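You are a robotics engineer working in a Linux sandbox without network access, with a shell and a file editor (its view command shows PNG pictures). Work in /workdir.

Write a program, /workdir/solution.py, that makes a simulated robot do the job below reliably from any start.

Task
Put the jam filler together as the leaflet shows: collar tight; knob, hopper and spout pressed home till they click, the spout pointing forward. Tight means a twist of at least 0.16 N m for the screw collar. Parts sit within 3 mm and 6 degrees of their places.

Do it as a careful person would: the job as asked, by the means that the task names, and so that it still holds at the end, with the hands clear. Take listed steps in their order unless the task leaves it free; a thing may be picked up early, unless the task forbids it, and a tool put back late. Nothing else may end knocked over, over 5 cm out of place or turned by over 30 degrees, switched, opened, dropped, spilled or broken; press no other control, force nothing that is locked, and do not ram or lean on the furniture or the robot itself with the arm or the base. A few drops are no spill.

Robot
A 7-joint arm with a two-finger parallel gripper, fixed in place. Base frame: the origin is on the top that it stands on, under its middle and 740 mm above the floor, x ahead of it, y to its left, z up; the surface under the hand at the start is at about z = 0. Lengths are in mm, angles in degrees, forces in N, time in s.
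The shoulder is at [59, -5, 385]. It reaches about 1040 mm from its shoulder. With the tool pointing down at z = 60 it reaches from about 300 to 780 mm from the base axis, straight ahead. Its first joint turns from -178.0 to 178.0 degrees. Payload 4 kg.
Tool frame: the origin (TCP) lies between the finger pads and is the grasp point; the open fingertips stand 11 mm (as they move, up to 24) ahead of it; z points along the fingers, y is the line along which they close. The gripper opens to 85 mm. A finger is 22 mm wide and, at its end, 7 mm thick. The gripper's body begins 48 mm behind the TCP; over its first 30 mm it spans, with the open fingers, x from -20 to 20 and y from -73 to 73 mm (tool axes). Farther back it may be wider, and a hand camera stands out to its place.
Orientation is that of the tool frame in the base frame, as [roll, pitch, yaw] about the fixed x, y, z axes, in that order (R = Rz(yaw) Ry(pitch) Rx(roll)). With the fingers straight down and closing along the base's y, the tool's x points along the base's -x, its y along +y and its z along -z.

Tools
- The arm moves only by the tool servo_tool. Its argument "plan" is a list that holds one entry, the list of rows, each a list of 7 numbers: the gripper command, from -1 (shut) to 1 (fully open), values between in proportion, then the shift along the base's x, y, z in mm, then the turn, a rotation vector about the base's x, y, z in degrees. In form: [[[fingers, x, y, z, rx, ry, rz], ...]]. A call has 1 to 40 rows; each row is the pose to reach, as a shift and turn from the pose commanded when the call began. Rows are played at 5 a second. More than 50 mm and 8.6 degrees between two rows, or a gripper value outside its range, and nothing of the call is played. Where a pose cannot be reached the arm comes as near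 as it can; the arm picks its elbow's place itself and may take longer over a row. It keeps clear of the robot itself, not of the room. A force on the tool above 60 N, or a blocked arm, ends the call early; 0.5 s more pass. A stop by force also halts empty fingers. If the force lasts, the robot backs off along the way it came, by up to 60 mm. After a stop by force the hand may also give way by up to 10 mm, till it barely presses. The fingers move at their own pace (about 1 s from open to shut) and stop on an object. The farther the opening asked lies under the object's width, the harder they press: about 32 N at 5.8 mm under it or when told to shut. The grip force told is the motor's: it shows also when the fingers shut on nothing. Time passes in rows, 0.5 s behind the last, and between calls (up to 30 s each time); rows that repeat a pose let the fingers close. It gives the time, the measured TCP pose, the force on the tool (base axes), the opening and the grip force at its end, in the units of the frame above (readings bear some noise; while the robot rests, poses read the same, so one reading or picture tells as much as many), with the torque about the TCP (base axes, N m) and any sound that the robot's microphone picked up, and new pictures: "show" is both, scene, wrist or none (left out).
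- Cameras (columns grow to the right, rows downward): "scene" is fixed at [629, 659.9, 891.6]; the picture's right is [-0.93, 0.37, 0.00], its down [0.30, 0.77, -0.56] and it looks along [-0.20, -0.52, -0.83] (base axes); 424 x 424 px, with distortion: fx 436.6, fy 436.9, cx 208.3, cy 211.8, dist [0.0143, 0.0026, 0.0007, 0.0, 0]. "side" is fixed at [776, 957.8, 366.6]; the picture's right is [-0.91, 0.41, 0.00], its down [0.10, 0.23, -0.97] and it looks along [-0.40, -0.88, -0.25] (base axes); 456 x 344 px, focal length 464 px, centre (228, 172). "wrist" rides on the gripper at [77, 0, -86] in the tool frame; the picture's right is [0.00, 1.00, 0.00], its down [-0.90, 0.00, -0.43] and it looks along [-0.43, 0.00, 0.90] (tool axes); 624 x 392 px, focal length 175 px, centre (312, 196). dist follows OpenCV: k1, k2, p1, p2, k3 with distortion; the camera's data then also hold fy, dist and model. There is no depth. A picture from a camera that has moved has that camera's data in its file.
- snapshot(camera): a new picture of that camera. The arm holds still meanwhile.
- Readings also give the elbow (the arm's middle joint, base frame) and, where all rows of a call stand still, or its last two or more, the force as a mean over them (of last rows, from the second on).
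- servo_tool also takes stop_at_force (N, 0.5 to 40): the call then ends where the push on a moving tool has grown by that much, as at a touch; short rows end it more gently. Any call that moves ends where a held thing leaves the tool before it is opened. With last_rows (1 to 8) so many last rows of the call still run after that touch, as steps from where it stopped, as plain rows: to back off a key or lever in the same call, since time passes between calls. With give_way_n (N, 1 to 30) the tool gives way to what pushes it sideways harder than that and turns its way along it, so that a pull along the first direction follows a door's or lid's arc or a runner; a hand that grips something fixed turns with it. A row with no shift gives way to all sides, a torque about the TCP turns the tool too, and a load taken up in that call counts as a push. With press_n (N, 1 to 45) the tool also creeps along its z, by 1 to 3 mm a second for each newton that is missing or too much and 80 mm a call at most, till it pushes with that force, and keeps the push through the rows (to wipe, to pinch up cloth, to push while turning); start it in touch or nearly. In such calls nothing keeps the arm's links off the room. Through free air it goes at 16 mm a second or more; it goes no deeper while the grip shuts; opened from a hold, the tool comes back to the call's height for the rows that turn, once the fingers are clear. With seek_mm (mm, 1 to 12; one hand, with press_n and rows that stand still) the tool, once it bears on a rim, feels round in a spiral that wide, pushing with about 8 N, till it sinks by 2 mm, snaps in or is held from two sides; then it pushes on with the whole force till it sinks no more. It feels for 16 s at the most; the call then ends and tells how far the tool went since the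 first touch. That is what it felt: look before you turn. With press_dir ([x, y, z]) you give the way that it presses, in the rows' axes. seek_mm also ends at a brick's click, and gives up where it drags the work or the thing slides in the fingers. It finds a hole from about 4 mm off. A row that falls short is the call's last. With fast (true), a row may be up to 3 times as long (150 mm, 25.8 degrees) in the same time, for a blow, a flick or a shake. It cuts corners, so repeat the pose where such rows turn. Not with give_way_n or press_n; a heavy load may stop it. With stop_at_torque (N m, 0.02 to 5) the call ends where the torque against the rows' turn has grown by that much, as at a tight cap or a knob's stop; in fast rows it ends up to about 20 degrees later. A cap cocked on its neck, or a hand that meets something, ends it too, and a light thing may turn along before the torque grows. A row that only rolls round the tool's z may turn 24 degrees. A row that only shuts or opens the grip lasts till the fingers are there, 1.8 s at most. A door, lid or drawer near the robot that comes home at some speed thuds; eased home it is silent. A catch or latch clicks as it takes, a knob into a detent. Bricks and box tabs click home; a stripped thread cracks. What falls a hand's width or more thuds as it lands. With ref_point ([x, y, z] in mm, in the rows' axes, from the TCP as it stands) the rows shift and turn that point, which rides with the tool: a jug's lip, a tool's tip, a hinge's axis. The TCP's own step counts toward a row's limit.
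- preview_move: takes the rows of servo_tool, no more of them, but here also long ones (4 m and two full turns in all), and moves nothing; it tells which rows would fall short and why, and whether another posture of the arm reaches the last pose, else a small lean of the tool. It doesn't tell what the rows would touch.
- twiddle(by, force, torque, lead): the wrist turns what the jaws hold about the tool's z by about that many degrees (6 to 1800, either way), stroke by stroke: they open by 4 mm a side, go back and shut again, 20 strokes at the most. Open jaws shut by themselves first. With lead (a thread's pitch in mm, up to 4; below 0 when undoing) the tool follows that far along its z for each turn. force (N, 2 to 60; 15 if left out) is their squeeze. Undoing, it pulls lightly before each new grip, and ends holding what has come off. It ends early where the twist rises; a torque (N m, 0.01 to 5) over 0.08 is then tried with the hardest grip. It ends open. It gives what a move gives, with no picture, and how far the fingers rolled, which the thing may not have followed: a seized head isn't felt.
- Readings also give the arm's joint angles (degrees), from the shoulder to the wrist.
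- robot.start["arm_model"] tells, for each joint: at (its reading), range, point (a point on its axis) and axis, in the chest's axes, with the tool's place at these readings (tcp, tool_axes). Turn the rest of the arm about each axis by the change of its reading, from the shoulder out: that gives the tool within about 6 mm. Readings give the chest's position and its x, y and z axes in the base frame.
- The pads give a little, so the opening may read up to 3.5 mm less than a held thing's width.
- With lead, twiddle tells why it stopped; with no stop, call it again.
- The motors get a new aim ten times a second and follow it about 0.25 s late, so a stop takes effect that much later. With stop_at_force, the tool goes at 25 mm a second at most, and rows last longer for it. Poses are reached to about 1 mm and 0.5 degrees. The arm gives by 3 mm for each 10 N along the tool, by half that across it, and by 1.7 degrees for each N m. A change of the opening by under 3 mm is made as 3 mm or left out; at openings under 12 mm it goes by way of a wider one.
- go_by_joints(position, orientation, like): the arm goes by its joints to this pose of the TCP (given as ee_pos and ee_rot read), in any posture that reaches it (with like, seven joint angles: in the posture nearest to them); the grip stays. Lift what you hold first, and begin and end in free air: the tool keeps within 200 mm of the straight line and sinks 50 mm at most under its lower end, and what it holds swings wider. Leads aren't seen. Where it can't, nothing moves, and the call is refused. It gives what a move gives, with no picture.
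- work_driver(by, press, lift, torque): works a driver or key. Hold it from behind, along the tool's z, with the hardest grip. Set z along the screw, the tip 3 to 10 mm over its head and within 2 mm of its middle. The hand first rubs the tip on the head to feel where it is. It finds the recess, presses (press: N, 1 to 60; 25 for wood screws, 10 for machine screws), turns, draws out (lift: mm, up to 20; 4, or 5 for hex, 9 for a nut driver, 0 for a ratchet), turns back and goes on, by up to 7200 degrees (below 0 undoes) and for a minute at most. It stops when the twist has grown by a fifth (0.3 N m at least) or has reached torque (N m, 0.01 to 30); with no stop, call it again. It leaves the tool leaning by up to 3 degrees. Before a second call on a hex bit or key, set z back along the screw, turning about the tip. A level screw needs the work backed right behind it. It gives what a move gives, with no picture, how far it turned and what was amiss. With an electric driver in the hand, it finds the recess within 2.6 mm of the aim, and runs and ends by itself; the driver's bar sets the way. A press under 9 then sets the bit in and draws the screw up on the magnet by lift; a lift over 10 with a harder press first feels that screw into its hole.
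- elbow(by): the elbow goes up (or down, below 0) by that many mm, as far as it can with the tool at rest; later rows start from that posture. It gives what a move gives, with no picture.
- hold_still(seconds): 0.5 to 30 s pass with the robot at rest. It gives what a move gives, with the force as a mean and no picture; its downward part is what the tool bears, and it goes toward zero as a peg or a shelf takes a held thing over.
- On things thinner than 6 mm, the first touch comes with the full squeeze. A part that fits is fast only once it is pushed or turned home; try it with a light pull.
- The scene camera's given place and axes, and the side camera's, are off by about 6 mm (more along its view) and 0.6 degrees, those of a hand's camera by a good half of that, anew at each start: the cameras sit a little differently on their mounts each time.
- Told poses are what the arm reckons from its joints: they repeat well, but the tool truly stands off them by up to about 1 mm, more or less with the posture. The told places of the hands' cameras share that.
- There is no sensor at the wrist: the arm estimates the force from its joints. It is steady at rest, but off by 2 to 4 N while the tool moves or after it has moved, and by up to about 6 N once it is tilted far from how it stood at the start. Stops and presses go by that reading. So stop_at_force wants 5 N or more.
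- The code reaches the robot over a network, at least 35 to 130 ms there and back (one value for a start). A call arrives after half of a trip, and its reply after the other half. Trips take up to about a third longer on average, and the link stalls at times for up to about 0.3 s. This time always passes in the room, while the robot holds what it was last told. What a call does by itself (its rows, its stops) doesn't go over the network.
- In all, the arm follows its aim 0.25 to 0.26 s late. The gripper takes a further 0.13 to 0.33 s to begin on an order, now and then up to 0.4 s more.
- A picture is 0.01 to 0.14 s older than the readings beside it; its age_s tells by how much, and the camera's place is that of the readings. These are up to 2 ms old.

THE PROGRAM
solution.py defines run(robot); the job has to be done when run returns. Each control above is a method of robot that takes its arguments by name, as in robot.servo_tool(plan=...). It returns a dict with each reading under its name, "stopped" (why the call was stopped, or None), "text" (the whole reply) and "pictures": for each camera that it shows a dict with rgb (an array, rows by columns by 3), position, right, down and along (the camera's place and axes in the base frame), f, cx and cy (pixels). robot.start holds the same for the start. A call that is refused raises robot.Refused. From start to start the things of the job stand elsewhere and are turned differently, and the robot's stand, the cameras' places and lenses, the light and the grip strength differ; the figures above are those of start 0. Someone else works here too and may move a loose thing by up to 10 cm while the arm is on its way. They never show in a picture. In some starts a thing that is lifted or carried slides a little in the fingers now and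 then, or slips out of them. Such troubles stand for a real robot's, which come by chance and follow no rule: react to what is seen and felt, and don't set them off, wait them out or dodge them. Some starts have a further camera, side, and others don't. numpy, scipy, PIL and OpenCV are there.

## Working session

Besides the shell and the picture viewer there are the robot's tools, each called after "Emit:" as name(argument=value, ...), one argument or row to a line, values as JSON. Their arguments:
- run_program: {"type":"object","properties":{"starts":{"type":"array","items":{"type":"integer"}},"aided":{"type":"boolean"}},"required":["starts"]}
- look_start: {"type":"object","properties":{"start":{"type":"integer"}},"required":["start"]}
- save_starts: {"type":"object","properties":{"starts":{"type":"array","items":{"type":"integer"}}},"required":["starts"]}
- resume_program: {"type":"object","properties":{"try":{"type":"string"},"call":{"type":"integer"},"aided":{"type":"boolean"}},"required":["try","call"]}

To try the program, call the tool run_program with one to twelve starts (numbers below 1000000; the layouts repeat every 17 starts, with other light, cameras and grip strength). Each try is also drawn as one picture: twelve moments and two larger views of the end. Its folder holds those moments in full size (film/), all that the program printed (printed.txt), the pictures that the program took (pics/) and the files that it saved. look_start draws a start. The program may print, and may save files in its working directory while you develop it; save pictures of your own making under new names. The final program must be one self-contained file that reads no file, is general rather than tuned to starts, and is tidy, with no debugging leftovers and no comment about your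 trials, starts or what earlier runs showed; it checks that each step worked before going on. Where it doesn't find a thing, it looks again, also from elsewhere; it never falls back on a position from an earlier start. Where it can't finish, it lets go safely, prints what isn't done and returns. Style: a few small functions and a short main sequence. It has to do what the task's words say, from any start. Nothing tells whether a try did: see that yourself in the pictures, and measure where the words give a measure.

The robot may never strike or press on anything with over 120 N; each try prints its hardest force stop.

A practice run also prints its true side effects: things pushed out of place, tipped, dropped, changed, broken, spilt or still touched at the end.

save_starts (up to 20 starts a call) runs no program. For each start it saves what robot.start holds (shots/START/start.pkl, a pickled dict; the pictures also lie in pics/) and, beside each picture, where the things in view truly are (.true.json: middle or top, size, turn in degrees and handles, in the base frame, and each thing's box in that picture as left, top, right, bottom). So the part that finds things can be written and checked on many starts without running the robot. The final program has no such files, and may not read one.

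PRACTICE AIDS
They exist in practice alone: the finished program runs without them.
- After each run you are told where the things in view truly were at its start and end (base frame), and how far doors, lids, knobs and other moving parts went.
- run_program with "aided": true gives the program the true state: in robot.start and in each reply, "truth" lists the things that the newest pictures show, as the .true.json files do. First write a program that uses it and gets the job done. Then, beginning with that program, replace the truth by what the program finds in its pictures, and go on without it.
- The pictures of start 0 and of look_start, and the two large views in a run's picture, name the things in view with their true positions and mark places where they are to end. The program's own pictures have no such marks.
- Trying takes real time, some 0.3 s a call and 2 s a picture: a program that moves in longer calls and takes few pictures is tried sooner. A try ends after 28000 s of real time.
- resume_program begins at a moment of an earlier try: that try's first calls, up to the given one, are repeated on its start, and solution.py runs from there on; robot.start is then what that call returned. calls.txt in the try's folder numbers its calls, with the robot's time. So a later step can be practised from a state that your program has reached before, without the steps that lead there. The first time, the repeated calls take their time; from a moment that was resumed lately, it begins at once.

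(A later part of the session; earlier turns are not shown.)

```bash
cd /workdir; sed -n 283,336p src/g_job.py; echo ------; cat dev/t41.py; echo ------; cat dev/t45.py; echo -----; cat dev/t7.py
```

```text
def lower(arm, name, tool):
    """Lowers the held part into its seat, or lifts it again if it bears on the rim. Tells whether it went in."""
    seat = SEATS[name]
    depth, last = seat.mouth - seat.free, max(seat.end - seat.free, -4) - 1.5
    arm.settle(moved(tool, (depth + 3) * Z))
    heights = [*np.arange(depth + 1, max(depth - 9, last), -2), *np.arange(depth - 11, last, -4), last, last]
    arm.follow([moved(tool, height * Z) for height in heights], stop_at_force=7)
    note("lower", name, arm.tool @ arm.hold, arm.tool[2, 3] - tool[2, 3], text=f"{bool(arm.reply['stopped'])} {(arm.tool - tool)[:2, 3].round(1)} {arm.reply['ft_force']}")
    if arm.tool[2, 3] - tool[2, 3] <= (2 if name in SUNK else min(7, depth / 2)):
        return True
    arm.line(moved(arm.tool, (tool[2, 3] + depth + 4 - arm.tool[2, 3]) * Z))
    return False


def insert(arm, scene, name):
    """Gets the held part into its seat."""
    for probes in PROBES:
        tool = aim(arm, scene, name)
        aside = unit(np.array([np.cross(tool[:3, 1], -Z), tool[:3, 1] * [1, 1, 0]])) * SEATS[name].step
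        if any(lower(arm, name, moved(tool, probe @ aside)) for probe in np.array(probes)):
            return
    raise Trouble(f"the {name} doesn't go in")


def seen_seated(arm, scene, name, slants):
    """Looks whether a part sits in its seat, and notes how."""
    shape, seat, sunk = SHAPES[name], SEATS[name], name in SUNK
    scene.frames[name] = seat_frame(scene, name, seat.end)
    views = look_at(arm, scene, to_world(scene.frames[name], shape.skin[:, 2].max() * Z), slants)
    refit_base(arm, scene, views)
    frames = np.array([seat_frame(scene, name, seat.end + rise, spin) for rise in range(THREAD + 1 if name == "collar" else 1)
                       for spin in range(0, 360, 360 if shape.round else 3)])
    expected = frames[rough_match(shape, frames, views, 1).argmax()]
    steps = steps_of([X, Y, Z / 2 if sunk else 3 * Z], [] if shape.round else [2 * X, 2 * Y, 3 * Z])
    frame, evidence = fit(shape, expected, views, steps, covers_of(arm, scene, name), 0.005)
    coloured = shape.colour == "steel" or paint_match(shape, frame[None], views)[0] > 0.3
    note("seated", name, frame, evidence, expected, text=f"paint {paint_match(shape, frame[None], views)[0]:.2f}")
    scene.frames[name] = frame
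    return coloured and evidence > 0.13 and (sunk or np.linalg.norm((frame - expected)[:3, 3]) < 3)


def check_seat(arm, scene, name):
    """Makes sure that a part sits in its seat, by a second look where the first doesn't show it."""
    left_at = scene.frames[name]
    scene.fitted.add(name)
    if not any(seen_seated(arm, scene, name, slants) for slants in ([(0,), (0, 0)] if name in SUNK else [(55, 0), (30, 55, 55)])):
        scene.fitted.remove(name)
        scene.frames[name] = left_at
        raise Trouble(f"the {name} doesn't sit in its place")


def free_spot(scene, name):
------
exec(open('/workdir/dev/t7.py').read().split("if __name__")[0])
for r,call in (("032_start81",213),("032_start81",239),("027_start13",199),("031_start64",234)):
    L=runlog(r); sc=scene_at(L,max(call,29)); F=sc.frames['spout']; P=picks(sc,'spout',F)
    print(r,call,F[:3,3].round(),'roll',F[2,:2].round(2),len(P),'spot',free_spot(sc,'spout'))
    seen=set()
    for c,g in P:
        T=F@g.tool; k=(g.width,)
        if k not in seen: seen.add(k); print('   ',round(c,1),'w',g.width,'rank',round(g.cost,1),'tool z',T[:3,2].round(2),'closing',T[:3,1].round(2),'slack',posture(T[None])[1].round(1))
    p=aside_plan(sc,'spout'); print('  plan',p and (round(p.cost,1),p.grasp.width,(p.goal@p.grasp.tool)[:3,2].round(2),to_world(p.goal,SHAPES['spout'].skin)[:,2].min().round(1)))
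------
exec(open('/workdir/dev/t7.py').read().split("if __name__")[0])
L=runlog('032_start84'); n=[n for n in notes(L) if n['call']<=288][-1]; sc=scene_at(L,288); V=[viewof(d,n['fix']) for d in looks(L) if d['call']<=288][-2:]
sc.frames['hopper'],e=search_anyhow('hopper',V,sc,np.array([254,545,63.]))
def chain():
    for _ in range(4):
        F=sc.frames['hopper']; d=seat_plan(sc,'hopper',F); print(' tilt',angle_between(F[:3,2],Z).round(),F[:3,3].round(),'picks',len(picks(sc,'hopper',F)),'direct',d and d.cost)
        if d and d.cost<25: break
        p=aside_plan(sc,'hopper')
        if not p: print('no plan'); break
        print('   aside',round(p.cost,1),p.grasp.width,'tilts',angle_between((F@p.grasp.tool)[:3,2],-Z).round(),angle_between((p.goal@p.grasp.tool)[:3,2],-Z).round()); sc.frames['hopper']=p.goal
chain()
sc.frames['hopper']=pose((200,480,100),turn(180*Y)); chain()
-----
exec(open('/workdir/dev/load.py').read())
def scene_at(L,call):
    st=[d for k,d in L if k=='state' and d['call']<=call][-1]; sc=Scene(); n=[d for d in notes(L) if d['call']<=call][-1]
    sc.frames,sc.fitted=dict(n['frames']),set(n["fitted"]); sc.others=STAND+[(Shape('grey',(0,0,0),blocks=b),f) for b,f in st['others']]; sc.clutter=cKDTree(st['clutter'])
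    sc.views=[viewof(d,st['fix']) for d in looks(L)[:7]]
    return sc
if __name__=='__main__':
    L=runlog('016_start2'); sc=scene_at(L,27)
    for c,g in picks(sc,'spring',sc.frames['spring'])[:6]: print(round(c,2),g.cost,g.tool[:3,2])
    sc=scene_at(L,178); P=picks(sc,'spout',sc.frames['spout']); print(len(P))
    for c,g in P[:12]: print(round(c,2),g.cost,g.width,g.tool[:3,2])
```

```bash
cd /workdir; cat src/a_geometry.py
```

```text
"""Puts the jam filler together: spring, plunger, collar, knob, spout, ball, hopper, lid.

Lengths are in mm, angles in degrees, forces in N. A pose is a 4 x 4 matrix.
"""
from collections import namedtuple
from contextlib import suppress
from copy import copy
from functools import cache, cached_property
from itertools import islice, pairwise, product
from operator import itemgetter

import cv2
import numpy as np
from scipy.optimize import least_squares
from scipy.spatial import cKDTree
from scipy.spatial.distance import cdist
from scipy.spatial.transform import Rotation

X, Y, Z = np.eye(3)
SHOULDER = np.array([60.0, 0, 385])
UPPER_ARM, FOREARM, HAND = 421, 314, 310
REACH = 726  # from the shoulder to the wrist
CAMERA = np.array([77.0, 0, -86])  # in the tool frame


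# ---------------------------------------------------------------- geometry

def squared(v):
    return np.einsum("...i,...i", v, v)


def unit(v):
    return v / np.sqrt(squared(v) + 1e-18)[..., None]


def wrap(angle):
    return (angle + 180) % 360 - 180


def bearing(v):
    return np.degrees(np.arctan2(v[1], v[0]))


def angle_between(a, b):
    return np.degrees(np.arccos(np.clip(unit(a) @ unit(b), -1, 1)))


def turn(rotation_vector):
    return Rotation.from_rotvec(rotation_vector, degrees=True).as_matrix()


def rotation_vector(matrix):
    return Rotation.from_matrix(matrix).as_rotvec(degrees=True)


def pose(position=(0, 0, 0), axes=np.eye(3)):
    matrix = np.eye(4)
    matrix[:3, :3], matrix[:3, 3] = axes, position
    return matrix


def moved(frame, shift):
    return pose(frame[:3, 3] + shift, frame[:3, :3])


def to_world(frame, points):
    return np.asarray(points, float) @ frame[:3, :3].T + frame[:3, 3]


def to_local(frame, points):
    return (points - frame[:3, 3]) @ frame[:3, :3]


def spaced(a, b, step):
    """Points about step apart between a and b."""
    count = max(2, int(np.linalg.norm(b - a) / step))
    return a + np.outer((np.arange(count) + 0.5) / count, b - a)


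def circle(radius, z, x=0.0, corners=None):
    """The sides of a level polygon, as pairs of points."""
    count = corners or int(np.clip(radius * 1.5, 12, 40))
    angles = np.linspace(0, 2 * np.pi, count + 1)
    radius = radius if corners else radius / np.cos(np.pi / count)
    points = np.c_[x + radius * np.sin(angles), radius * np.cos(angles), np.full(count + 1, z)]
    return list(zip(points, points[1:]))


def rectangle(x, y, z):
    points = np.array([[x, y, z], [-x, y, z], [-x, -y, z], [x, -y, z], [x, y, z]], float)
    return list(zip(points, points[1:]))


def post(z0, z1, r0, r1=None, x=0.0):
    return np.array([x, 0.0, z0]), np.array([x, 0.0, z1]), r0, r1 or r0


def ring(axis, count):
    """Directions all round an axis."""
    return turn(np.outer(np.arange(count) * 360 / count, axis)) @ unit(np.cross(axis, [0.6, 0.5, 0.1]))


def tube(a, b, r0, r1):
    """Points all over a cone's side."""
    spokes = ring(unit(b - a), int(max(r0, r1) / 2) + 6)
    return np.concatenate([a + (b - a) * t + spokes * (r0 + (r1 - r0) * t)
                           for t in np.linspace(0, 1, int(np.linalg.norm(b - a) / 12) + 2)])


def slab(x, y, z0, z1):
    """Points along a block's level edges."""
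    return np.concatenate([np.linspace(a, b, 12) for z in (z0, z1) for a, b in rectangle(x, y, z)])


def all_directions(count):
    z, angle = np.linspace(-1, 1, count + 2)[1:-1], np.arange(count) * 2.39996
    return np.c_[np.sqrt(1 - z * z) * np.cos(angle), np.sqrt(1 - z * z) * np.sin(angle), z]


DIRECTIONS = all_directions(300)


class Shape:
    """A rigid thing of cones (end, end, radius, radius) and blocks (half x, half y, z, z).

    Its sharp edges show in pictures. Cores are cones with no outline of their own, bores are hollow cones,
    spots are where its colour shows, and its heart is the point that it is looked at by.
    """

    def __init__(self, colour, heart, cones=(), blocks=(), edges=(), cores=(), bores=(), spots=(), round=False):
        self.colour, self.heart, self.round = colour, np.array(heart, float), round
        self.cones, self.blocks, self.cores, self.bores = list(cones), list(blocks), list(cores), list(bores)
        runs = [spaced(a, b, 5) if np.linalg.norm(b - a) > 10 else [(a + b) / 2] for a, b in edges]
        self.points = np.concatenate(runs + [np.zeros((0, 3))])
        self.tangents = np.array([unit(b - a) for (a, b), run in zip(edges, runs) for _ in run]).reshape(-1, 3)
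        self.spots = np.array(spots, float) if len(spots) else np.array([p for a, b, _, _ in self.cones + self.cores for p in spaced(a, b, 6)])
        self.pieces = [tube(*cone) for cone in self.cones + self.cores] + [slab(*block) for block in self.blocks]
        self.skin = np.concatenate(self.pieces)
        self.size = np.linalg.norm(self.skin - self.heart, axis=1).max()

    def distance(self, points):
        """Signed distance of points, in the thing's own frame, from its surface."""
        parts = []
        for a, b, r0, r1 in self.bores + self.cones + self.cores:
            length, offsets = np.linalg.norm(b - a), points - a
            along = offsets @ (b - a) / length
            across = np.sqrt(np.maximum(squared(offsets) - along ** 2, 0))
            parts.append([across - r0 - (r1 - r0) * np.clip(along / length, 0, 1), abs(along - length / 2) - length / 2])
        for x, y, z0, z1 in self.blocks:
            parts.append([abs(points[..., 0]) - x, abs(points[..., 1]) - y, abs(points[..., 2] - (z0 + z1) / 2) - (z1 - z0) / 2])
        each = [np.linalg.norm(np.maximum(p, 0), axis=0) + np.minimum(p.max(0), 0) for p in map(np.array, parts)]
        return np.max([np.min(each[len(self.bores):], 0)] + [-hollow for hollow in each[:len(self.bores)]], 0)

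    def clearance(self, frame, points, most):
        """How near to the thing, at a frame, each point comes on its way down from above, up to most."""
        skin, room = to_world(frame, self.skin), np.full(len(points), float(most))
        (x, y, z), low, high = points.T, skin.min(0) - most, skin.max(0) + most
        near = ((low[0] < x) & (x < high[0]) & (low[1] < y) & (y < high[1]) & (z < high[2])).nonzero()[0]
        for level in {0, *(round(to_world(frame, cone[0])[2]) for cone in self.cones)} if len(near) else ():
            passing = np.maximum(points[near], [-np.inf, -np.inf, level])
            room[near] = np.minimum(room[near], self.distance(to_local(frame, passing)))
        return room

    def outline(self, eye):
        """Points and tangents of the edges and silhouettes that face an eye."""
        points, tangents = [self.points], [self.tangents]
        for a, b, r0, r1 in self.cones:
            axis = unit(b - a)
            toward = eye - a - axis * ((eye - a) @ axis)
            slant = min(r0 / np.linalg.norm(toward), 1)
            for side in (-1, 1):
                out = unit(toward) * slant + side * np.cross(axis, unit(toward)) * np.sqrt(1 - slant ** 2)
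                seen = max(np.linalg.norm(np.cross(axis, unit(eye - a))), 0.1)
                points.append(spaced(a + r0 * out, b + r1 * out, 3 / seen))
                tangents.append(np.tile(unit(b - a + (r1 - r0) * out), (len(points[-1]), 1)))
        points, tangents = np.concatenate(points), np.concatenate(tangents)
        clear = ~self.hides(points, eye)
        return points[clear], tangents[clear]

    def hides(self, points, eye):
        steps = np.arange(1.5, 130, 2.5 if self.bores else 5)[:, None, None]
        return (self.distance(points + steps * unit(eye - points)) < -0.4).any(0)

    @cached_property
    def sketches(self):
        """The outline from each of DIRECTIONS, thinned to 48 points and their tangents."""
        outlines = [np.array(self.outline(self.heart + 350 * direction)) for direction in DIRECTIONS]
        return np.array([o[:, np.linspace(0, o.shape[1] - 1, 48).round().astype(int)] for o in outlines], np.float32)


class Ball(Shape):
    def outline(self, eye):
        spokes = ring(unit(eye - self.heart), 24)
        return self.heart + self.heart[2] * spokes, np.cross(unit(eye - self.heart), spokes)


def lathe(colour, *posts, rings, cores=(), bores=(), spots=()):
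    """A turned part, from posts (z, z, radius[, radius]) and the rings (radius, z) that show on it."""
    cones, cores, bores = ([post(*size) for size in sizes] for sizes in (posts, cores, bores))
    return Shape(colour, (0, 0, posts[-1][1] / 2), cones, cores=cores, bores=bores, spots=spots, round=True,
                 edges=[side for size in rings for side in circle(*size)])


def spout_shape():
    bend = np.array([[0, 0, 33], [0, 0, 44], [0, -2.9, 51.1], [0, -10, 54], [0, -35, 54], [0, -64.5, 54]], float)
    radii = [4, 4, 4, 4, 4, 2.3]
    low, high = circle(11.4, 17.3, corners=6), circle(11.4, 33, corners=6)
    return Shape("steel", (0, 0, 25), [post(0, 17, 7)] + list(zip(bend, bend[1:], radii, radii[1:])), cores=[post(17, 33, 10.3)],
                 edges=circle(6.5, 0.6) + low + high + [(a[0], b[0]) for a, b in zip(low, high)])


def base_shape():
    mouths = [(23, 60, -56), (17, 60, -56), (18.5, 105, 24), (14.5, 105, 24), (12, 60, 72), (7.7, 60, 72)]
    return Shape("red", (0, 0, 10), [post(44, 60, 23, x=-56), post(44, 105, 18.5, x=24), post(44, 60, 12, x=72)],
                 [(100, 60, 0, 10), (90, 26.5, 10, 44)],
                 rectangle(100, 60, 0) + rectangle(100, 60, 9) + rectangle(90, 26.5, 44)
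                 + [side for mouth in mouths for side in circle(*mouth)],
                 bores=[post(26, 99, 17, x=-56), post(45, 150, 14.3, x=24), post(44, 99, 7.5, x=72)],
                 spots=[(x, y, 10) for x in range(-90, 91, 30) for y in (-50, 50)])


def holder_shape():
    mouths = [(22.5, 24, 75), (17, 24, 75), (9, 14, -20), (12.5, 25, -84.5), (7, 25, -84.5)]
    return Shape("blue", (0, 0, 10), [post(10, 24, 22.5, x=75), post(10, 25, 12.5, x=-84.5)], [(115, 32, 0, 10)],
                 rectangle(115, 32, 10) + rectangle(115, 32, 0) + [side for mouth in mouths for side in circle(*mouth)],
                 cores=[post(10, 14, 14.5, x=-20)], spots=[(x, y, 10) for x in range(-100, 101, 40) for y in (-22, 22)])


SHAPES = {
    "base": base_shape(),
    "holder": holder_shape(),
    "spring": lathe("steel", (0, 36, 11.3), rings=[(11, 0.5), (11, 35.5)]),
    "plunger": lathe("grey", (0, 15, 12.9), (15, 84, 5), rings=[(12.2, 0.5), (12.7, 15), (4.2, 83.5)]),
    "collar": lathe("black", (0, 17, 24.3), rings=[(24, 1.2), (19, 0), (23.4, 17), (5.8, 17)], bores=[(-20, 14, 19)],
                    spots=13 * ring(Z, 8) + 11 * Z),
    "knob": lathe("red", (0, 15, 10), (15, 25, 18.7), rings=[(5, 0), (10, 0), (18.7, 15), (18.3, 25)], cores=[(25, 28, 17, 6)]),
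    "spout": spout_shape(),
    "ball": Ball("yellow", (0, 0, 9), [post(0, 9, 5, 9), post(9, 18, 9, 5)], round=True),
    "hopper": lathe("grey", (0, 16, 15.7), (16, 25, 20.7), (25, 52, 21, 44.3), (52, 100, 44.3), bores=[(52, 250, 41)],
                    rings=[(15.2, 0), (20.7, 16), (44.3, 52), (44.3, 100), (41, 100)], spots=32 * ring(Z, 10) + 65 * Z),
    "lid": lathe("red", (0, 7, 39), (7, 11, 46), (11, 27, 8), (27, 34, 12), rings=[(45.5, 7), (45.5, 11), (12, 34)]),
}

# The robot's pedestal, column and pole.
STAND = [(Shape("black", (0, 0, 50), blocks=[(115, 182, 0, 100)]), pose((15, 52, 0))),
         (Shape("grey", (0, 0, 260), [post(100, 430, 55)]), pose((60, 0, 0))),
         (Shape("black", (0, 0, 500), [post(100, 900, 35)]), pose((-50, 180, 0)))]


# ---------------------------------------------------------------- the hand

def fingertip(gap):
    """How far the fingertips stand ahead of the TCP at an opening."""
    return np.sqrt(57 ** 2 - (gap / 2 - 5.9) ** 2) - 32.7


def bar(start, end, thickness, half_width):
    """Points along a link that runs from start to end in the tool's y-z plane."""
    a, b = np.array([0, *start], float), np.array([0, *end], float)
    across = np.cross(X, unit(b - a)) * thickness / 2
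    line = np.linspace(a, b, int(np.linalg.norm(b - a) / 9) + 2)
    return np.concatenate([line + s * across + x * half_width * X for s in (-1, 1) for x in (-1, 0, 1)])


def finger_links(gap):
    """The convex pieces of both fingers, in the tool frame."""
    y, z = gap / 2, fingertip(gap)
    pieces = [bar((y + 3.5, z), (y + 3.5, z - 37.5), 7, 11),
              bar((y + 10, z - 7), (y + 10, z - 40), 7, 8),
              bar((y + 3, z - 46), (y + 30, z - 46), 13, 13.5),
              bar((y + 7, z - 46), (13, -84), 12, 19.5),
              bar((y + 25, z - 46), (56 + gap / 8, -84), 13, 13.5)]
    return pieces + [piece * [1, -1, 1] for piece in pieces]


def hand_body():
    """Points on the palm, the wrist and the cameras, in the tool frame."""
    rings = [side[0] for z in range(-80, -340, -28) for side in circle(42 if z > -200 else 50, z, corners=10)]
    boxes = [bar((-30, -63), (30, -63), 30, 20), bar((-18, -95), (18, -95), 36, 21) + 83 * X,
             bar((-18, -100), (18, -100), 40, 9) - 44 * X, bar((-48, -148), (48, -148), 36, 28) + 68 * X]
    return np.concatenate([rings] + boxes)


HAND_BODY = hand_body()
```

```bash
cd /workdir; cat src/c_find.py src/d_scene.py
```

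```text
# ---------------------------------------------------------------- finding parts

def batch(frames, points):
    """Points, one set for all frames or one for each, in the world."""
    return points @ frames[:, :3, :3].transpose(0, 2, 1) + frames[:, None, :3, 3]


def edge_match(view, points, tangents, blur):
    """How well each row of outline points lies on the picture's edges, and how much of it is in sight."""
    pixels = view.project(points)
    du, dv = np.moveaxis(unit(view.project(points + tangents) - pixels), -1, 0)
    field, free = (cv2.remap(image, pixels, None, cv2.INTER_LINEAR) for image in (view.edges(blur), view.free))
    return (field[..., 0] * (dv * dv - du * du) - field[..., 1] * 2 * du * dv).mean(1), free.mean(1)


def paint_match(shape, frames, views):
    spots = batch(frames, shape.spots)
    painted = sum(view.sample(view.paint(shape.colour), spots).mean(1) for view in views)
    return painted / (sum(view.sample(view.free, spots).mean(1) for view in views) + 0.1)


def rough_match(shape, frames, views, blur):
    """The evidence for a shape at each of many frames."""
    matches = []
    for view in views:
        eyes = ((view.eye - frames[:, None, :3, 3]) @ frames[:, :3, :3])[:, 0] - shape.heart
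        sketch = shape.sketches[(eyes @ DIRECTIONS.T).argmax(1)]
        matches.append(edge_match(view, batch(frames, sketch[:, 0]), sketch[:, 1] @ frames[:, :3, :3].transpose(0, 2, 1), blur))
    match, sight = np.sum(matches, 0)
    return match / (sight + 0.15 * len(views)) * paint_match(shape, frames, views)


def nudged(shape, frames, steps):
    """Frames, or one frame, after a step each: a shift, and a turn about the shape's heart."""
    result = np.tile(np.eye(4), (len(steps), 1, 1))
    result[:, :3, :3] = turn(steps[:, 3:]) @ frames[..., :3, :3]
    result[:, :3, 3] = frames[..., :3, 3] + steps[:, :3] + (frames[..., :3, :3] - result[:, :3, :3]) @ shape.heart
    return result


def outline_in(view, shape, frame, covers):
    """The shape's outline as a view sees it, without what the covers (shape, frame) hide."""
    points, tangents = shape.outline(to_local(frame, view.eye))
    for cover, cover_frame in covers:
        seen = ~cover.hides(to_local(cover_frame, to_world(frame, points)), to_local(cover_frame, view.eye))
        points, tangents = points[seen], tangents[seen]
    return points, tangents


def in_sight(shape, frame, view, covers):
    """About what share of a shape's edges a view can show."""
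    points = to_world(frame, outline_in(view, shape, frame, covers)[0])
    return view.sample(view.free, points[None]).sum() / len(shape.points) if len(points) else 0


def fit(shape, frame, views, freedom, covers=(), stiffness=0):
    """The best frame nearby and its evidence. Each row of freedom is a likely step (shift, turn)."""
    random, spread, gone = np.random.default_rng(0), np.eye(len(freedom)), 0
    for blur in (2, 2, 1, 1, 1, 0.6, 0.6, 0.6, 0.6, 0.6, 0.6):
        draws = random.multivariate_normal(np.zeros(len(freedom)), spread, 30 * len(freedom))
        draws = np.r_[draws[:1] * 0, draws, -draws]
        frames, matches = nudged(shape, frame, draws @ freedom), [np.zeros((2, len(draws)))]
        for view in views:
            points, tangents = outline_in(view, shape, frame, covers)
            if len(points) > 8:
                matches.append(edge_match(view, batch(frames, points), tangents @ frames[:, :3, :3].transpose(0, 2, 1), blur))
        match, sight = np.sum(matches, 0)
        score = match / (sight[0] + 0.15 * len(views))
        best = draws[np.argsort(stiffness * ((gone + draws) ** 2).sum(1) - score)[:len(draws) // 8]]
        frame, gone = nudged(shape, frame, best.mean(0, keepdims=True) @ freedom)[0], gone + best.mean(0)
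        spread = best.T @ best / len(best) + 0.1 * spread
    return frame, score[0] - stiffness * gone @ gone


def refit(shape, frame, views, usual, unusual, covers=()):
    """Fits a thing that is expected at a frame. The unusual steps are taken only where they match clearly better."""
    near, far = fit(shape, frame, views, usual, covers, 0.02), fit(shape, frame, views, unusual, covers, 0.003)
    return far if far[1] > 1.2 * near[1] + 0.02 else near


def steps_of(shifts, turns=()):
    return np.array([[*shift, 0, 0, 0] for shift in shifts] + [[0, 0, 0, *swing] for swing in turns], float)


def freedom_of(shape, frame, resting):
    """The steps open to a part that rests on a level top, or that lies anyhow."""
    swing = np.degrees(3 / shape.size)
    steps = np.diag([3, 3, 3, swing, swing, swing])
    if resting:
        return steps[[0, 1] if shape.round and abs(frame[2, 2]) > 0.99 else [0, 1, 5]]
    return np.r_[steps[:3], np.c_[np.zeros((3, 3)), swing * frame[:3, :3].T][:2 if shape.round else 3]]


def rests(name, fallen):
    """For each way in which a part may rest, its frames at all headings, with its heart above the origin."""
    shape, ways = SHAPES[name], []
    for tilt, roll in USUAL_RESTS.get(name, [(0, 0)]) + FALLEN_RESTS.get(name, []) * fallen:
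        axes = turn(tilt * Y) @ turn(roll * Z)
        lowest = ((shape.pieces[-1] if name == "spout" else shape.skin) @ axes[2]).min()
        yaws = [0] if shape.round and tilt % 180 == 0 else np.arange(0, 360, 12 if shape.size < 100 else 6)
        ways.append(np.array([pose(-(a @ shape.heart) * [1, 1, 0] - lowest * Z, a) for a in turn(np.outer(yaws, Z)) @ axes]))
    return ways


# Tilt and roll of a part as it lies: the spout on either side or with its nozzle over the table's edge.
USUAL_RESTS = {"spout": [(90, 7), (90, 173), (90, 60), (90, 120)]}
FALLEN_RESTS = {"spring": [(90, 0)], "plunger": [(96, 0)], "collar": [(180, 0), (90, 0)], "knob": [(180, 0), (90, 0), (60, 0)],
                "hopper": [(180, 0), (90, 0), (61, 0)], "lid": [(180, 0), (130, 0)]}


def likely_places(shape, views, centre, reach):
    """Places near centre, first those where the pictures show the shape's colour or, for a grey one, edges."""
    steps = np.arange(-reach, reach + 1, np.clip(shape.size / 8, 3, 6))
    grid = np.stack(np.meshgrid(steps, steps, [0]), -1)[:, :, 0] + centre * [1, 1, 0]
    raised = grid + (shape.heart[2] if shape.round else 10) * Z
    clues = [np.linalg.norm(view.edges(0), axis=2) if shape.colour == "grey" else view.paint(shape.colour) for view in views]
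    clue = sum(view.sample(image, raised) for view, image in zip(views, clues))
    clue = clue / (sum(view.sample(view.free, raised) for view in views) + 0.15 * len(views))
    clue = cv2.GaussianBlur(clue, (0, 0), max(2, shape.size / 16))
    places = grid.reshape(-1, 3)[np.argsort(-clue.ravel())]
    return places[np.linalg.norm((places - centre)[:, :2], axis=1) < reach + 6]


def candidates(shape, attitudes, places, views):
    """The frames at which a shape's colour shows best, from all of its attitudes at the likeliest places."""
    frames = np.tile(attitudes[:, None], (1, min(len(places), 20000, 100000 // len(attitudes)), 1, 1))
    frames[..., :3, 3] += places[:frames.shape[1]]
    paint = np.minimum([paint_match(shape, some, views) for some in frames], 0.8)
    return frames.transpose(1, 0, 2, 3).reshape(-1, 4, 4)[np.argsort(-paint.T.ravel(), kind="stable")[:15000]]


def grounded(shape, frames, scene):
    """The frames, raised or lowered till a slender shape touches what it lies on. A pipe that hangs down doesn't count."""
    ends, radii = zip(*[end for a, b, r0, r1 in shape.cones + shape.cores for end in ((a, r0), (b, r1))])
    ends = batch(frames, np.array(ends))
    heights = ends[..., 2] - radii - scene.level(ends.reshape(-1, 3)).reshape(len(frames), -1)
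    hanging = (ends[..., 2].min(1, keepdims=True) < -15) & (np.array(radii) < 5)
    frames[:, 2, 3] -= np.where(hanging, np.inf, heights).min(1)
    return frames


def best_few(frames, scores, keep):
    """The frames with the best scores, but not all from one place."""
    order = np.argsort(-scores)[:6 * keep]
    crowd = np.tril(cdist(frames[order, :2, 3], frames[order, :2, 3]) < 80, -1).sum(1)
    return frames[order[np.argsort(-scores[order] / (1 + 2 * crowd / keep))[:keep]]]


def shortlist(shape, frames, views, level, ground=None):
    """Narrows many frames down to a few unlike ones, letting each wander, level or leaning, to where it matches better."""
    random, swing = np.random.default_rng(0), np.degrees(4 / shape.size)
    spread = np.array([2.5, 2.5, 0, 0, 0, swing] if level else [2.5, 2.5, 2.5, 1.5 * swing, 1.5 * swing, swing])
    scores = np.concatenate([rough_match(shape, some, views, 2) for some in np.array_split(frames, len(frames) // 1000 + 1)])
    for keep, blur, reach in ((300, 2, 1), (150, 1.5, 1), (100, 1, 0.7), (70, 1, 0.7), (50, 1, 0.5), (40, 0.6, 0.4))[3 * level:]:
        frames = best_few(frames, scores, keep)
        steps = random.normal(size=(len(frames), (1000 if level else 3000) // keep, 6)) * spread * reach
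        steps[:, 0] = 0
        frames = nudged(shape, np.repeat(frames, steps.shape[1], 0), steps.reshape(-1, 6))
        frames = grounded(shape, frames, ground) if ground else frames
        scores = rough_match(shape, frames, views, blur).reshape(steps.shape[:2])
        frames, scores = frames[np.arange(len(scores)) * steps.shape[1] + scores.argmax(1)], scores.max(1)
    marks, chosen = batch(frames, np.array([end for cone in shape.cones for end in cone[:2]] or shape.spots)), []
    for index in np.argsort(-scores):
        if all(np.linalg.norm(marks[index] - marks[other], axis=1).max() > 7 for other in chosen):
            chosen.append(index)
    return best_few(frames[chosen], scores[chosen], 3 if level else 4)


def over_the_edge(shape, frame, views):
    """How far the pictures agree that there is no top where a thing reaches under its level."""
    skin = to_world(frame, shape.skin)
    around = skin[skin[:, 2] < -6, None] * [1, 1, 0] + 14 * ring(Z, 6)
    if not len(around):
        return 1
    pale, sight = (sum(view.sample(image(view), around).mean() for view in views) for image in (lambda v: v.paint("pale"), lambda v: v.free))
    return min(1, 1.5 * (1 - pale / (sight + 0.1)))


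def stands_out(shape, frame, views):
    """How much of the glinting detail round a steel part is the part's own; about 1 where nearly all of it is."""
    if shape.colour != "steel":
        return 1
    pieces, detail = [to_world(frame, piece) for piece in shape.pieces], np.full(2, 1e-6)
    for view in views:
        scale = view.focal[0] / np.linalg.norm(view.eye - frame[:3, 3])
        detail += [(view.paint("steel") * (1 - view.without(pieces, int(margin * scale + 1.5)).free)).sum() for margin in (2, 22)]
    return np.clip((detail[0] / detail[1] - 0.35) / 0.4, 0.1, 1.2)


def likeness(shape, frame, views, scene):
    """How well all but the edges fits a part at a frame. The parts are laid out near the base."""
    away = np.linalg.norm((frame - scene.frames.get("base", frame))[:2, 3])
    sight = sum(view.sample(view.free, batch(frame[None], shape.spots)).mean() for view in views)
    return (paint_match(shape, frame[None], views)[0] * over_the_edge(shape, frame, views) * stands_out(shape, frame, views)
            * min(sight / 1.2, 1) * np.interp(away, (350, 430, 520), (1, 0.5 if shape.colour in ("steel", "grey") else 1, 0)))


def search(name, views, scene, centre, reach, fallen=False):
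    """The frame in which a part most likely rests within reach of centre, and the evidence for it."""
    shape, views, found = SHAPES[name], scene.unexplained(views, name), []
    places = likely_places(shape, views, centre, reach)
    places += np.outer(scene.level(places), Z) * (not shape.blocks)
    for way, attitudes in enumerate(rests(name, fallen)):
        level, trust = name != "spout", 1 if way < len(USUAL_RESTS.get(name, [0])) else 0.85
        for start in shortlist(shape, candidates(shape, attitudes, places, views), views, level, None if level else scene):
            frame, evidence = fit(shape, start, views, freedom_of(shape, start, level) / 2)
            if not level and abs((settled := grounded(shape, np.array([frame]), scene)[0]) - frame).max() < 3:
                frame = settled
            found.append((frame, trust * evidence * likeness(shape, frame, views, scene)))
    return max(found, key=itemgetter(1))


def fit_anyhow(scene, name, frame, views):
    """Fits a part that may lean on something."""
    shape = SHAPES[name]
    frame, evidence = fit(shape, frame, views, 1.5 * freedom_of(shape, frame, False), scene.things([name]), 0.002)
    return frame, evidence * likeness(shape, frame, views, scene)


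def search_anyhow(name, views, scene, place):
    """The frame in which a part most likely leans or sticks with its heart near a place, and the evidence for it."""
    shape, random = SHAPES[name], np.random.default_rng(0)
    steps = np.c_[random.normal(size=(20000, 3)) * (4 + shape.size / 6), Rotation.random(20000, random).as_rotvec(degrees=True)]
    frames = nudged(shape, pose(place - shape.heart), steps)
    starts = shortlist(shape, frames[batch(frames, shape.skin[::7])[..., 2].min(1) > -8], views, False)
    return max((fit_anyhow(scene, name, start, views) for start in starts), key=itemgetter(1))


# ---------------------------------------------------------------- the scene

def find_leaflet(points):
    """The leaning sheet on which most of the points above the top lie and the wall behind it, as shapes with frames."""
    points, best = points[(points[:, 2] > 20) & (points[:, 2] < 280)], []
    for yaw in range(0, 360, 2):
        axes = turn(yaw * Z) @ turn(63 * X)
        offsets = points @ axes[:, 2]
        near = abs(offsets[:, None] - offsets) < 5
        if len(points) and near.sum(1).max() > len(best):
            best, frame = points[near[near.sum(1).argmax()]], pose(axes=axes)
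    if len(best) < 12:
        return []
    across, _, offset = to_local(frame, best).T
    foot = np.array([across.mean(), -offset.mean() * frame[2, 2] / frame[2, 1], offset.mean()])
    middle, upright = to_world(frame, foot + 149 * Y), frame[:3, :3] @ turn(-63 * X)
    return [(Shape("grey", (0, 0, 0), blocks=[(900, 152, -250, 2)]), moved(frame, middle)),
            (Shape("grey", (0, 0, 0), blocks=[(900, 200, 0, 900)]), pose(middle * [1, 1, 0] + upright @ (310 * Y), upright))]


def find_clutter(views, centre):
    """Points in the space that the brown things of the neighbouring job may take up. Tall ones may overhang their foot."""
    steps, heights = np.arange(-650, 651, 9), np.arange(8, 121, 14)
    grid = np.stack(np.meshgrid(steps, steps, heights), -1).reshape(len(steps), -1, 3) + centre * [1, 1, 0]
    brown = sum(view.sample(cv2.morphologyEx(view.paint("brown"), cv2.MORPH_CLOSE, np.ones((9, 9))), grid) for view in views)
    sight = sum(view.sample(view.free, grid) for view in views)
    through = sum(view.sample(cv2.erode(view.paint("pale"), np.ones((7, 7))), grid) for view in views)
    taken = np.logical_and.accumulate(((brown > 0.55 * sight) & (sight > 1.5) & (through < 0.5)).reshape(len(steps), len(steps), -1), 2)
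    tall = cv2.dilate(taken[..., 4].astype(np.uint8), cv2.getStructuringElement(cv2.MORPH_ELLIPSE, (5, 5))) > 0
    return grid[(taken | tall[..., None]).reshape(sight.shape)]


class Scene:
    """What is known to stand on the top: the job's things by name, and others to keep clear of."""

    def __init__(self):
        self.frames, self.fitted, self.views = {}, set(), []
        self.others, self.clutter = STAND, cKDTree(np.zeros((1, 3)))

    def changed(self, frames):
        """The scene as it would be with the job's things at other frames."""
        scene = copy(self)
        scene.frames = frames
        return scene

    def things(self, but=()):
        return [(SHAPES[name], frame) for name, frame in self.frames.items() if name not in but] + self.others

    def clearance(self, points, but=(), most=40):
        """How far each point, and its way down from above, is from the nearest thing, up to most."""
        flat = points.reshape(-1, 3)
        room = np.minimum(self.clutter.query(flat, distance_upper_bound=most + 6)[0] - 6, most)
        for shape, frame in self.things(but):
            room = np.minimum(room, shape.clearance(frame, flat, most))
        return room.reshape(points.shape[:-1])

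    def level(self, places):
        """The height of the top, or of the plate that lies on it, at each place."""
        height = np.zeros(len(places))
        for name in {"base", "holder"} & set(self.frames):
            local = abs(to_local(self.frames[name], places))
            for x, y, _, top in SHAPES[name].blocks:
                height[(local[:, 0] < x) & (local[:, 1] < y)] = top
        return height

    def bare(self, places):
        """Whether the top showed bare at each of a 2D array of places."""
        return np.max([view.sample(view.paint("pale"), places * [1, 1, 0]) for view in self.views], 0) > 0.5

    def unexplained(self, views, name):
        """The views without what is known to be something other than the named part."""
        pieces = [to_world(frame, piece) for shape, frame in self.things([name, "holder"])
                  for piece in shape.pieces if piece[:, 2].max() > 10.5 or not shape.blocks or shape.colour == "grey"]
        views = [view.without(pieces, 1) for view in views]
        for view in views:
            view.free *= 1 - cv2.dilate(cv2.morphologyEx(view.paint("brown"), cv2.MORPH_OPEN, np.ones((2, 2))), np.ones((9, 9)))
            view.fields = {}
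        return views
```

```bash
cd /workdir; cat src/e_arm.py; cat dev/hook.py; cat dev/load.py
```

```text
# ---------------------------------------------------------------- the arm

class Trouble(Exception):
    """A step didn't go as it should."""


class Lost(Trouble):
    """A part slipped out of the fingers. It is told with the frame right below, where it may have landed."""

    def __init__(self, part, frame):
        super().__init__(f"the {part} left the fingers")
        self.part, self.frame = part, moved(frame, -to_world(frame, SHAPES[part].skin)[:, 2].min() * Z)


def hand_axes(heading, tilt=0):
    """Fingers down and the camera toward heading, then tilted about the line along which they close."""
    return turn(heading * Z) @ np.diag([1.0, -1, -1]) @ turn(tilt * Y)


def joints(tools):
    """For each tool pose, the stretch from the shoulder to the wrist and the angles of the elbow and the wrist's joints."""
    x, y, z = (tools[:, :3, 3] - HAND * tools[:, :3, 2] - SHOULDER).T
    stretch = np.sqrt(x * x + y * y + z * z)
    elbow = np.arccos(np.clip((stretch ** 2 - UPPER_ARM ** 2 - FOREARM ** 2) / (2 * UPPER_ARM * FOREARM), -1, 1))
    slope = np.arctan2(np.hypot(x, y), z) - np.arctan2(FOREARM * np.sin(elbow), UPPER_ARM + FOREARM * np.cos(elbow)) + elbow
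    wrist = Rotation.from_euler("ZY", np.c_[np.arctan2(y, x), slope]).inv().as_matrix() @ tools[:, :3, :3]
    return stretch, *np.degrees([elbow, np.arctan2(wrist[:, 1, 2], wrist[:, 0, 2]), np.arccos(np.clip(wrist[:, 2, 2], -1, 1)),
                                 np.arctan2(wrist[:, 2, 1], -wrist[:, 2, 0])])


def posture(tools):
    """For each tool pose, the hand's twist and about how many degrees the joints stay from their limits."""
    stretch, elbow, swivel, bend, roll = joints(tools)
    twist, straight = wrap(180 - roll - swivel), np.clip(1 - bend / 25, 0, 1)
    swivel = wrap(swivel + 180 * (abs(swivel) > 100)) * (1 - straight)
    return twist, np.min([(REACH - 3 - stretch) / 2, 142 - elbow, 112 - bend, 100 - abs(swivel), 140 - abs(twist + swivel),
                          155 - abs(twist)], 0)


def overbent(tools):
    """For each tool pose, by how much the elbow or the wrist would be bent too far."""
    _, elbow, _, bend, _ = joints(tools)
    return np.maximum(np.maximum(elbow - 143, bend - 114), 0)


def polar(tool, near=0):
    """A tool pose as radius, azimuth, height, twist and tilt, with the twist near a given one."""
    offset, lean = tool[:3, 3] - SHOULDER, np.cross(-Z, tool[:3, 2])
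    heading = bearing(turn(-unit(lean) * angle_between(-Z, tool[:3, 2])) @ tool[:3, 0])
    twist = near + wrap(heading - bearing(offset) - near)
    return np.r_[np.hypot(*offset[:2]), bearing(offset), tool[2, 3], twist, rotation_vector(hand_axes(heading).T @ tool[:3, :3])]


def from_polar(c):
    """The tool pose, drawn in and set upright as far as the arm's joints need."""
    out = turn(c[1] * Z) @ X
    tools = np.tile(pose(SHOULDER * X + c[0] * out + c[2] * Z), (41, 1, 1))
    tools[:, :3, :3] = hand_axes(c[1] + c[3]) @ turn(np.outer(np.linspace(1, 0, 41), c[4:]))
    wrists = tools[:, :3, 3] - HAND * tools[:, :3, 2] - SHOULDER
    spare = np.sqrt(np.maximum(REACH ** 2 - (wrists ** 2).sum(1) + (wrists @ out) ** 2, 0)) - wrists @ out
    tools[:, :3, 3] += np.outer(np.minimum(spare, 0), out)
    return tools[overbent(tools).argmin()]


def span(a, b):
    """The level distance between two polar poses."""
    return np.hypot(b[0] - a[0], np.radians(b[1] - a[1]) * max(a[0], b[0]))


def sweep(corners, step):
    """Tool poses along a chain of polar poses, about a step apart."""
    tools = [from_polar(corners[0])]
    for a, b in pairwise(corners):
        d = b - a
        count = int(np.ceil(max(np.hypot(span(a, b), d[2]) / step, (abs(d[1] + d[3]) + np.linalg.norm(d[4:])) / 8) - 0.01))
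        tools += [from_polar(c) for c in np.linspace(a, b, count + 1)[1:]]
    return tools


def way_across(a, b, low, top, inward):
    """Corners from above one polar pose, at a low height, to above another, at the top height, drawn inward halfway.

    The hand goes upright in between, as a tilt that circled round the forearm would wind the wrist over.
    """
    foot, crest = (b + (a - b) * min(far / (span(a, b) + 1), 1) for far in (90 + (top - low) / 1.5, 90))
    half = np.r_[max((a[0] + foot[0]) / 2 - inward, min(a[0], foot[0], 330)), (a + foot)[1:] / 2]
    short = span(a, b) < 40 and np.linalg.norm((a - b)[3:]) < 25
    corners = (a, low, True), (a, low, short), (half, low, short), (foot, low, short), (crest, top, short), (b, top, short), (b, top, True)
    return [np.r_[c[:2], height, c[3], c[4:] * tilted] for c, height, tilted in corners]


def between(a, b, step, angle):
    """Poses on the straight way from one pose to another."""
    shift, swing = b[:3, 3] - a[:3, 3], rotation_vector(b[:3, :3] @ a[:3, :3].T)
    count = int(max(np.linalg.norm(shift) / step, np.linalg.norm(swing) / angle)) + 1
    return [pose(a[:3, 3] + share * shift, turn(share * swing) @ a[:3, :3]) for share in np.linspace(0, 1, count + 1)[1:]]


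class Arm:
    """The robot's arm, with the last readings, its camera's correction and what it holds."""

    def __init__(self, robot):
        self.robot, self.opening, self.fix = robot, 85, np.zeros(6)
        self.held, self.hold, self.taken_with, self.clicked = None, None, None, False
        self.note(robot.start)

    def note(self, reply):
        self.reply, self.gap, self.twist = reply, reply["finger_gap"], sum(reply["joint angles"][4::2])
        self.tool = pose(reply["ee_pos"], Rotation.from_euler("xyz", reply["ee_rot"], degrees=True).as_matrix())
        self.clicked |= any(line.startswith("heard") and ("snap" in line or "click" in line) for line in reply["text"].split("\n"))
        return reply

    def follow(self, tools, **options):
        """Plays tool poses as rows. Returns why they were stopped, if they were."""
        start, fingers = self.tool, self.opening / 42.5 - 1
        tools = [tool for a, b in pairwise([start, *tools]) for tool in between(a, b, 45, 8.2)]
        for first in range(0, len(tools), 40):
            rows = [[fingers, *(t[:3, 3] - start[:3, 3]), *rotation_vector(t[:3, :3] @ start[:3, :3].T)] for t in tools[first:first + 40]]
            self.note(self.robot.servo_tool(plan=[np.round(rows, 3).tolist()], **options))
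            if self.held and (self.gap < 2.5 or "left the tool" in (self.reply["stopped"] or "")):
                lost, self.held = self.held, None
                raise Lost(lost, self.tool @ self.hold)
            if self.reply["stopped"]:
                return self.reply["stopped"]
            start = tools[first:first + 40][-1]

    def line(self, goal, step=15, **options):
        return self.follow(between(self.tool, goal, step, 6) + [goal], **options)

    def settle(self, goal):
        """Works off what the joints' friction leaves of a move."""
        for _ in range(3):
            if np.abs(goal - self.tool)[:3, 3].max() > 0.25 or np.abs(goal - self.tool)[:3, :3].max() > 0.004:
                self.line(goal)

    def grip(self, opening):
        self.opening = float(np.clip(opening, 0, 85))
        self.follow([self.tool] * 2)

    def look(self):
        return View(self.robot.snapshot(camera="wrist")["pictures"]["wrist"], self.tool, self.gap, self.fix)

    def points(self):
        """Points on the hand and on what it holds, in the tool frame."""
        load = [to_world(self.hold, SHAPES[self.held].skin)] if self.held else []
        return np.concatenate(finger_links(self.gap) + [HAND_BODY] + load)

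    def clear_way(self, a, b, choices, scene):
        """The first of some choices (low, top, inward) that gives a clear way across; else the clearest."""
        rooms = []
        for choice in choices:
            tools = np.array(sweep(way_across(a, b, *choice), 30))
            points = batch(tools, self.points())
            rooms.append(min(scene.clearance(points, [self.held]).min(), points[..., 2].min() - 15, 25 - overbent(tools).max()))
            if rooms[-1] == 25:
                break
        if max(rooms) < 3:
            raise Trouble("there is no clear way")
        return choices[np.argmax(rooms)]

    def travel(self, goal, scene):
        """Goes to a pose by the lowest clear way. A load is carried gently and stays low till it is near."""
        a, b = polar(self.tool, self.twist), polar(goal)
        tops = np.arange(max(a[2], b[2]), max(a[2], b[2], 400) + 21, 20)
        low, top, inward = self.clear_way(a, b, [(top, top, inward) for inward in (0, 120, 300) for top in tops], scene)
        if self.held:
            low, top, inward = self.clear_way(a, b, [(low, top, inward) for low in [*np.arange(a[2], top, 20), top]], scene)
        way = sweep([a, *way_across(a, b, low, top, inward), b], 24 if self.held else 40)
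        if stopped := self.follow(way[1:] + way[-1:] * 2):
            reached = np.linalg.norm((np.array(way) - self.tool)[:, :3, 3], axis=1).argmin()
            self.follow(way[:reached][:-4:-1])
        if stopped or np.linalg.norm((self.tool - way[-1])[:3, 3]) > 8:
            raise Trouble(f"the arm didn't get there ({stopped or 'blocked or out of reach'})")


# ======================= development hooks (not part of the final file)
import pickle as _pk, time as _time, traceback as _tb
_SHORT={'jam filler base':'base','spring':'spring','plunger':'plunger','valve ball':'ball','hopper lid':'lid','screw collar':'collar','red plunger knob':'knob','spout':'spout','jam hopper':'hopper','parts holder':'holder'}
_S=dict(truth={},log=[],calls=0,t0=_time.time(),arm=None,scene=None,looks=0)
def note(kind,name,frame,value,before=None,text=''):
    sk=SHAPES[name].skin; w=to_world(frame,sk); c=to_world(frame,(sk.min(0)+sk.max(0))/2); t=_S['truth'].get(name); e=''
    if t is not None and kind in('survey','close','wider','refit','held','hover','seated'):
        e=f"err {(c-t['centre']).round(1)} tilt {angle_between(frame[:3,2],Z):.0f}/{t['tilt']}"+(f" yaw {wrap(bearing(frame[:3,0])-t['yaw']):.1f}" if name in('base','spout') else '')
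    elif kind in('survey','close','wider','refit','held','hover','seated'): e=f"at {c.round(1)} tilt {angle_between(frame[:3,2],Z):.0f}"
    if before is not None: e+=f" d {(c-to_world(before,(sk.min(0)+sk.max(0))/2)).round(1)}"
    print(f"{_S['calls']:3d} {_time.time()-_S['t0']:3.0f}s {kind} {name} {value:.2f} {e} {text}".replace('\n',' | '),flush=True)
    a,sc=_S['arm'],_S['scene']
    _S['log'].append(('note',dict(kind=kind,name=name,frame=frame,value=value,before=before,call=_S['calls'],frames=dict(sc.frames),fitted=list(sc.fitted),held=a.held,hold=a.hold,fix=a.fix,truth=dict(_S['truth']))))
class _Robot:
    def __init__(s,r): s.r=r; s.start=r.start; s.Refused=r.Refused
    def __getattr__(s,k):
        def f(**kw):
            r=getattr(s.r,k)(**kw); _S['calls']+=1
            for t in r.get('truth') or []:
                if t['name'] in _SHORT: _S['truth'][_SHORT[t['name']]]=t
            a=_S['arm']
            if k=='snapshot': _S['log'].append(('look',dict(picture=r['pictures'][kw['camera']],tool=a.tool,gap=a.gap,call=_S['calls'],truth=dict(_S['truth']))))
            else:
                _S['log'].append(('move',dict(call=_S['calls'],reply={x:y for x,y in r.items() if x not in('truth','pictures')},kw={x:y for x,y in kw.items() if x!='plan'},truth=dict(_S['truth']))))
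                h=[l for l in r['text'].split('\n') if l.startswith('heard')]
                if h or (r['stopped'] and 'as was asked' not in r['stopped'] and k!='twiddle'): print(f"{_S['calls']:3d}      *",h,r['stopped'],r['ee_pos'],r['finger_gap'],flush=True)
            return r
        return f
_Arm,_Scene,_run,_persist=Arm,Scene,run,persist
class Arm(_Arm):
    def __init__(s,r): _S['arm']=s; super().__init__(r)
class Scene(_Scene):
    def __init__(s): _S['scene']=s; super().__init__()
_aim=aim; _rng=np.random.default_rng(); _once=set()
def aim(arm,scene,name):
    if name in DROP and ('drop',name) not in _once:
        _once.add(('drop',name)); goal=moved(seat_tool(arm,scene,name),(SEATS[name].mouth-SEATS[name].free+55)*Z); u=_rng.uniform(.1,.6)
        a,b=polar(arm.tool,arm.twist),polar(goal); c=a+(b-a)*u; c[2]=max(b[2],a[2])
        arm.travel(from_polar(c),scene); arm.held=None; arm.grip(arm.gap+12); arm.note(arm.robot.hold_still(seconds=2)); print('DROPPED',name,'from',(arm.tool@arm.hold)[:3,3].round())
        raise Lost(name,arm.tool@arm.hold)
    tool=_aim(arm,scene,name)
    if OFFSET and name not in _once:
        _once.add(name); d=turn(_rng.uniform(0,360)*Z)@X*OFFSET; print('   0 offset',d.round(1)); return moved(tool,d)
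    return tool
def _state():
    a,sc=_S['arm'],_S['scene']
    return dict(call=_S['calls'],fix=a.fix,opening=a.opening,clicked=a.clicked,frames=dict(sc.frames),fitted=list(sc.fitted),others=[(s.blocks,f) for s,f in sc.others[3:]],clutter=sc.clutter.data,truth=dict(_S['truth']))
def persist(step,arm,scene,name):
    print(f"--- {_S['calls']} {step.__name__} {name}",flush=True)
    if step is install: _S['log'].append(('state',dict(step=(step.__name__,name),**_state())))
    ok=_persist(step,arm,scene,name)
    if not ok and DROP: print('FAILED',name); give_up(arm,scene,[]); return True
    return ok
def _restore(arm,scene,log,st):
    arm.fix,arm.opening,arm.clicked=st['fix'],st['opening'],st['clicked']; scene.frames,scene.fitted=dict(st['frames']),set(st['fitted'])
    scene.others=STAND+[(Shape('grey',(0,0,0),blocks=b),f) for b,f in st['others']]; scene.clutter=cKDTree(st['clutter']); _S['calls']=st['call']; _S['truth']=dict(st['truth'])
    scene.views=[View(d['picture'],d['tool'],d['gap'],arm.fix) for k,d in log if k=='look'][:7]
def run(robot):
    global TRIES
    TRIES=min(TRIES,DEV_TRIES)
    if RESUME:
        log=_pk.load(open(f'/workdir/runs/{RESUME[0]}/log.pkl','rb')); st=[d for k,d in log if k=='state' and d['call']==RESUME[1]][0]
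        _S['log']=[e for e in log if e[1]['call']<=RESUME[1] and not (e[0]=='state' and e[1]['call']==RESUME[1])]
        del STEPS[:[n for s,n in STEPS].index(st['step'][1])]
        STEPS.insert(0,(lambda arm,scene,name:_restore(arm,scene,log,st),'base'))
    if UNTIL: STEPS[:]=[(s,n) for s,n in STEPS if n=='base' or n in UNTIL]
    import sys,io
    out=sys.stdout; sys.stdout=f=open('trace.txt','w')
    try: _run(_Robot(robot))
    except Exception: print(_tb.format_exc())
    finally:
        _pk.dump(_S['log'],open('log.pkl','wb')); f.close(); sys.stdout=out
        print(''.join(l[:150].rstrip()+'\n' for l in open('trace.txt') if not l.strip()[:1].isdigit() and not l.startswith('---'))[-500:])
import sys,glob,pickle,time
sys.path.insert(0,'/workdir/dev')
from data import *
from u import montage
for f in sorted(glob.glob('/workdir/src/*.py')): exec(compile(open(f).read(),f,'exec'))
def toolof(l): return pose(l['ee_pos'],Rotation.from_euler('xyz',l['ee_rot'],degrees=True).as_matrix())
def draw(view,items,c,half=60,n=300):
    import u
    p=dict(rgb=view.rgb,position=view.eye,right=view.axes[:,0],down=view.axes[:,1],along=view.axes[:,2],f=view.focal[0],cx=view.middle[0]+.5,cy=view.middle[1]+.5)
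    v=u.virt(p,c,half,n); im=v['rgb'].copy()
    for k,(sh,T) in enumerate(items):
        P,_=sh.outline(to_local(T,view.eye))
        for q in u.proj(v,to_world(T,P)): cv2.circle(im,(int(q[0]*8),int(q[1]*8)),6,[(0,255,0),(255,0,255),(255,255,0)][k%3],-1,cv2.LINE_AA,3)
    return im
_NOTES=[]
def note(*a,**k): pass
def runlog(r): return pickle.load(open(sorted(glob.glob(f"/workdir/runs/{r}*/log.pkl"),key=len)[0],'rb'))
def looks(L): return [d for k,d in L if k=='look']
def notes(L,*kinds): return [d for k,d in L if k=='note' and (not kinds or d['kind'] in kinds)]
def viewof(d,fix): return View(d['picture'],d['tool'],d['gap'],fix)
def mid(n,F):
    sk=SHAPES[n].skin; return to_world(F,(sk.min(0)+sk.max(0))/2)
np.set_printoptions(precision=2,suppress=True,linewidth=170)
def goodfix(r):
    import os
    f=glob.glob(f'/workdir/runs/{r}*/')[0]+'fix.npy'
    if not os.path.exists(f): np.save(f,calibrate(feature_matches([viewof(d,np.zeros(6)) for d in looks(runlog(r))[:11]])))
    return np.load(f)
def logscene(L,n):
    st=[d for k,d in L if k=='state']; sc=Scene(); sc.frames=dict(n['frames']); sc.fitted=set(n['fitted'])
    if st: sc.others=STAND+[(Shape('grey',(0,0,0),blocks=b),F) for b,F in st[0]['others']]; sc.clutter=cKDTree(st[0]['clutter'])
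    return sc
```

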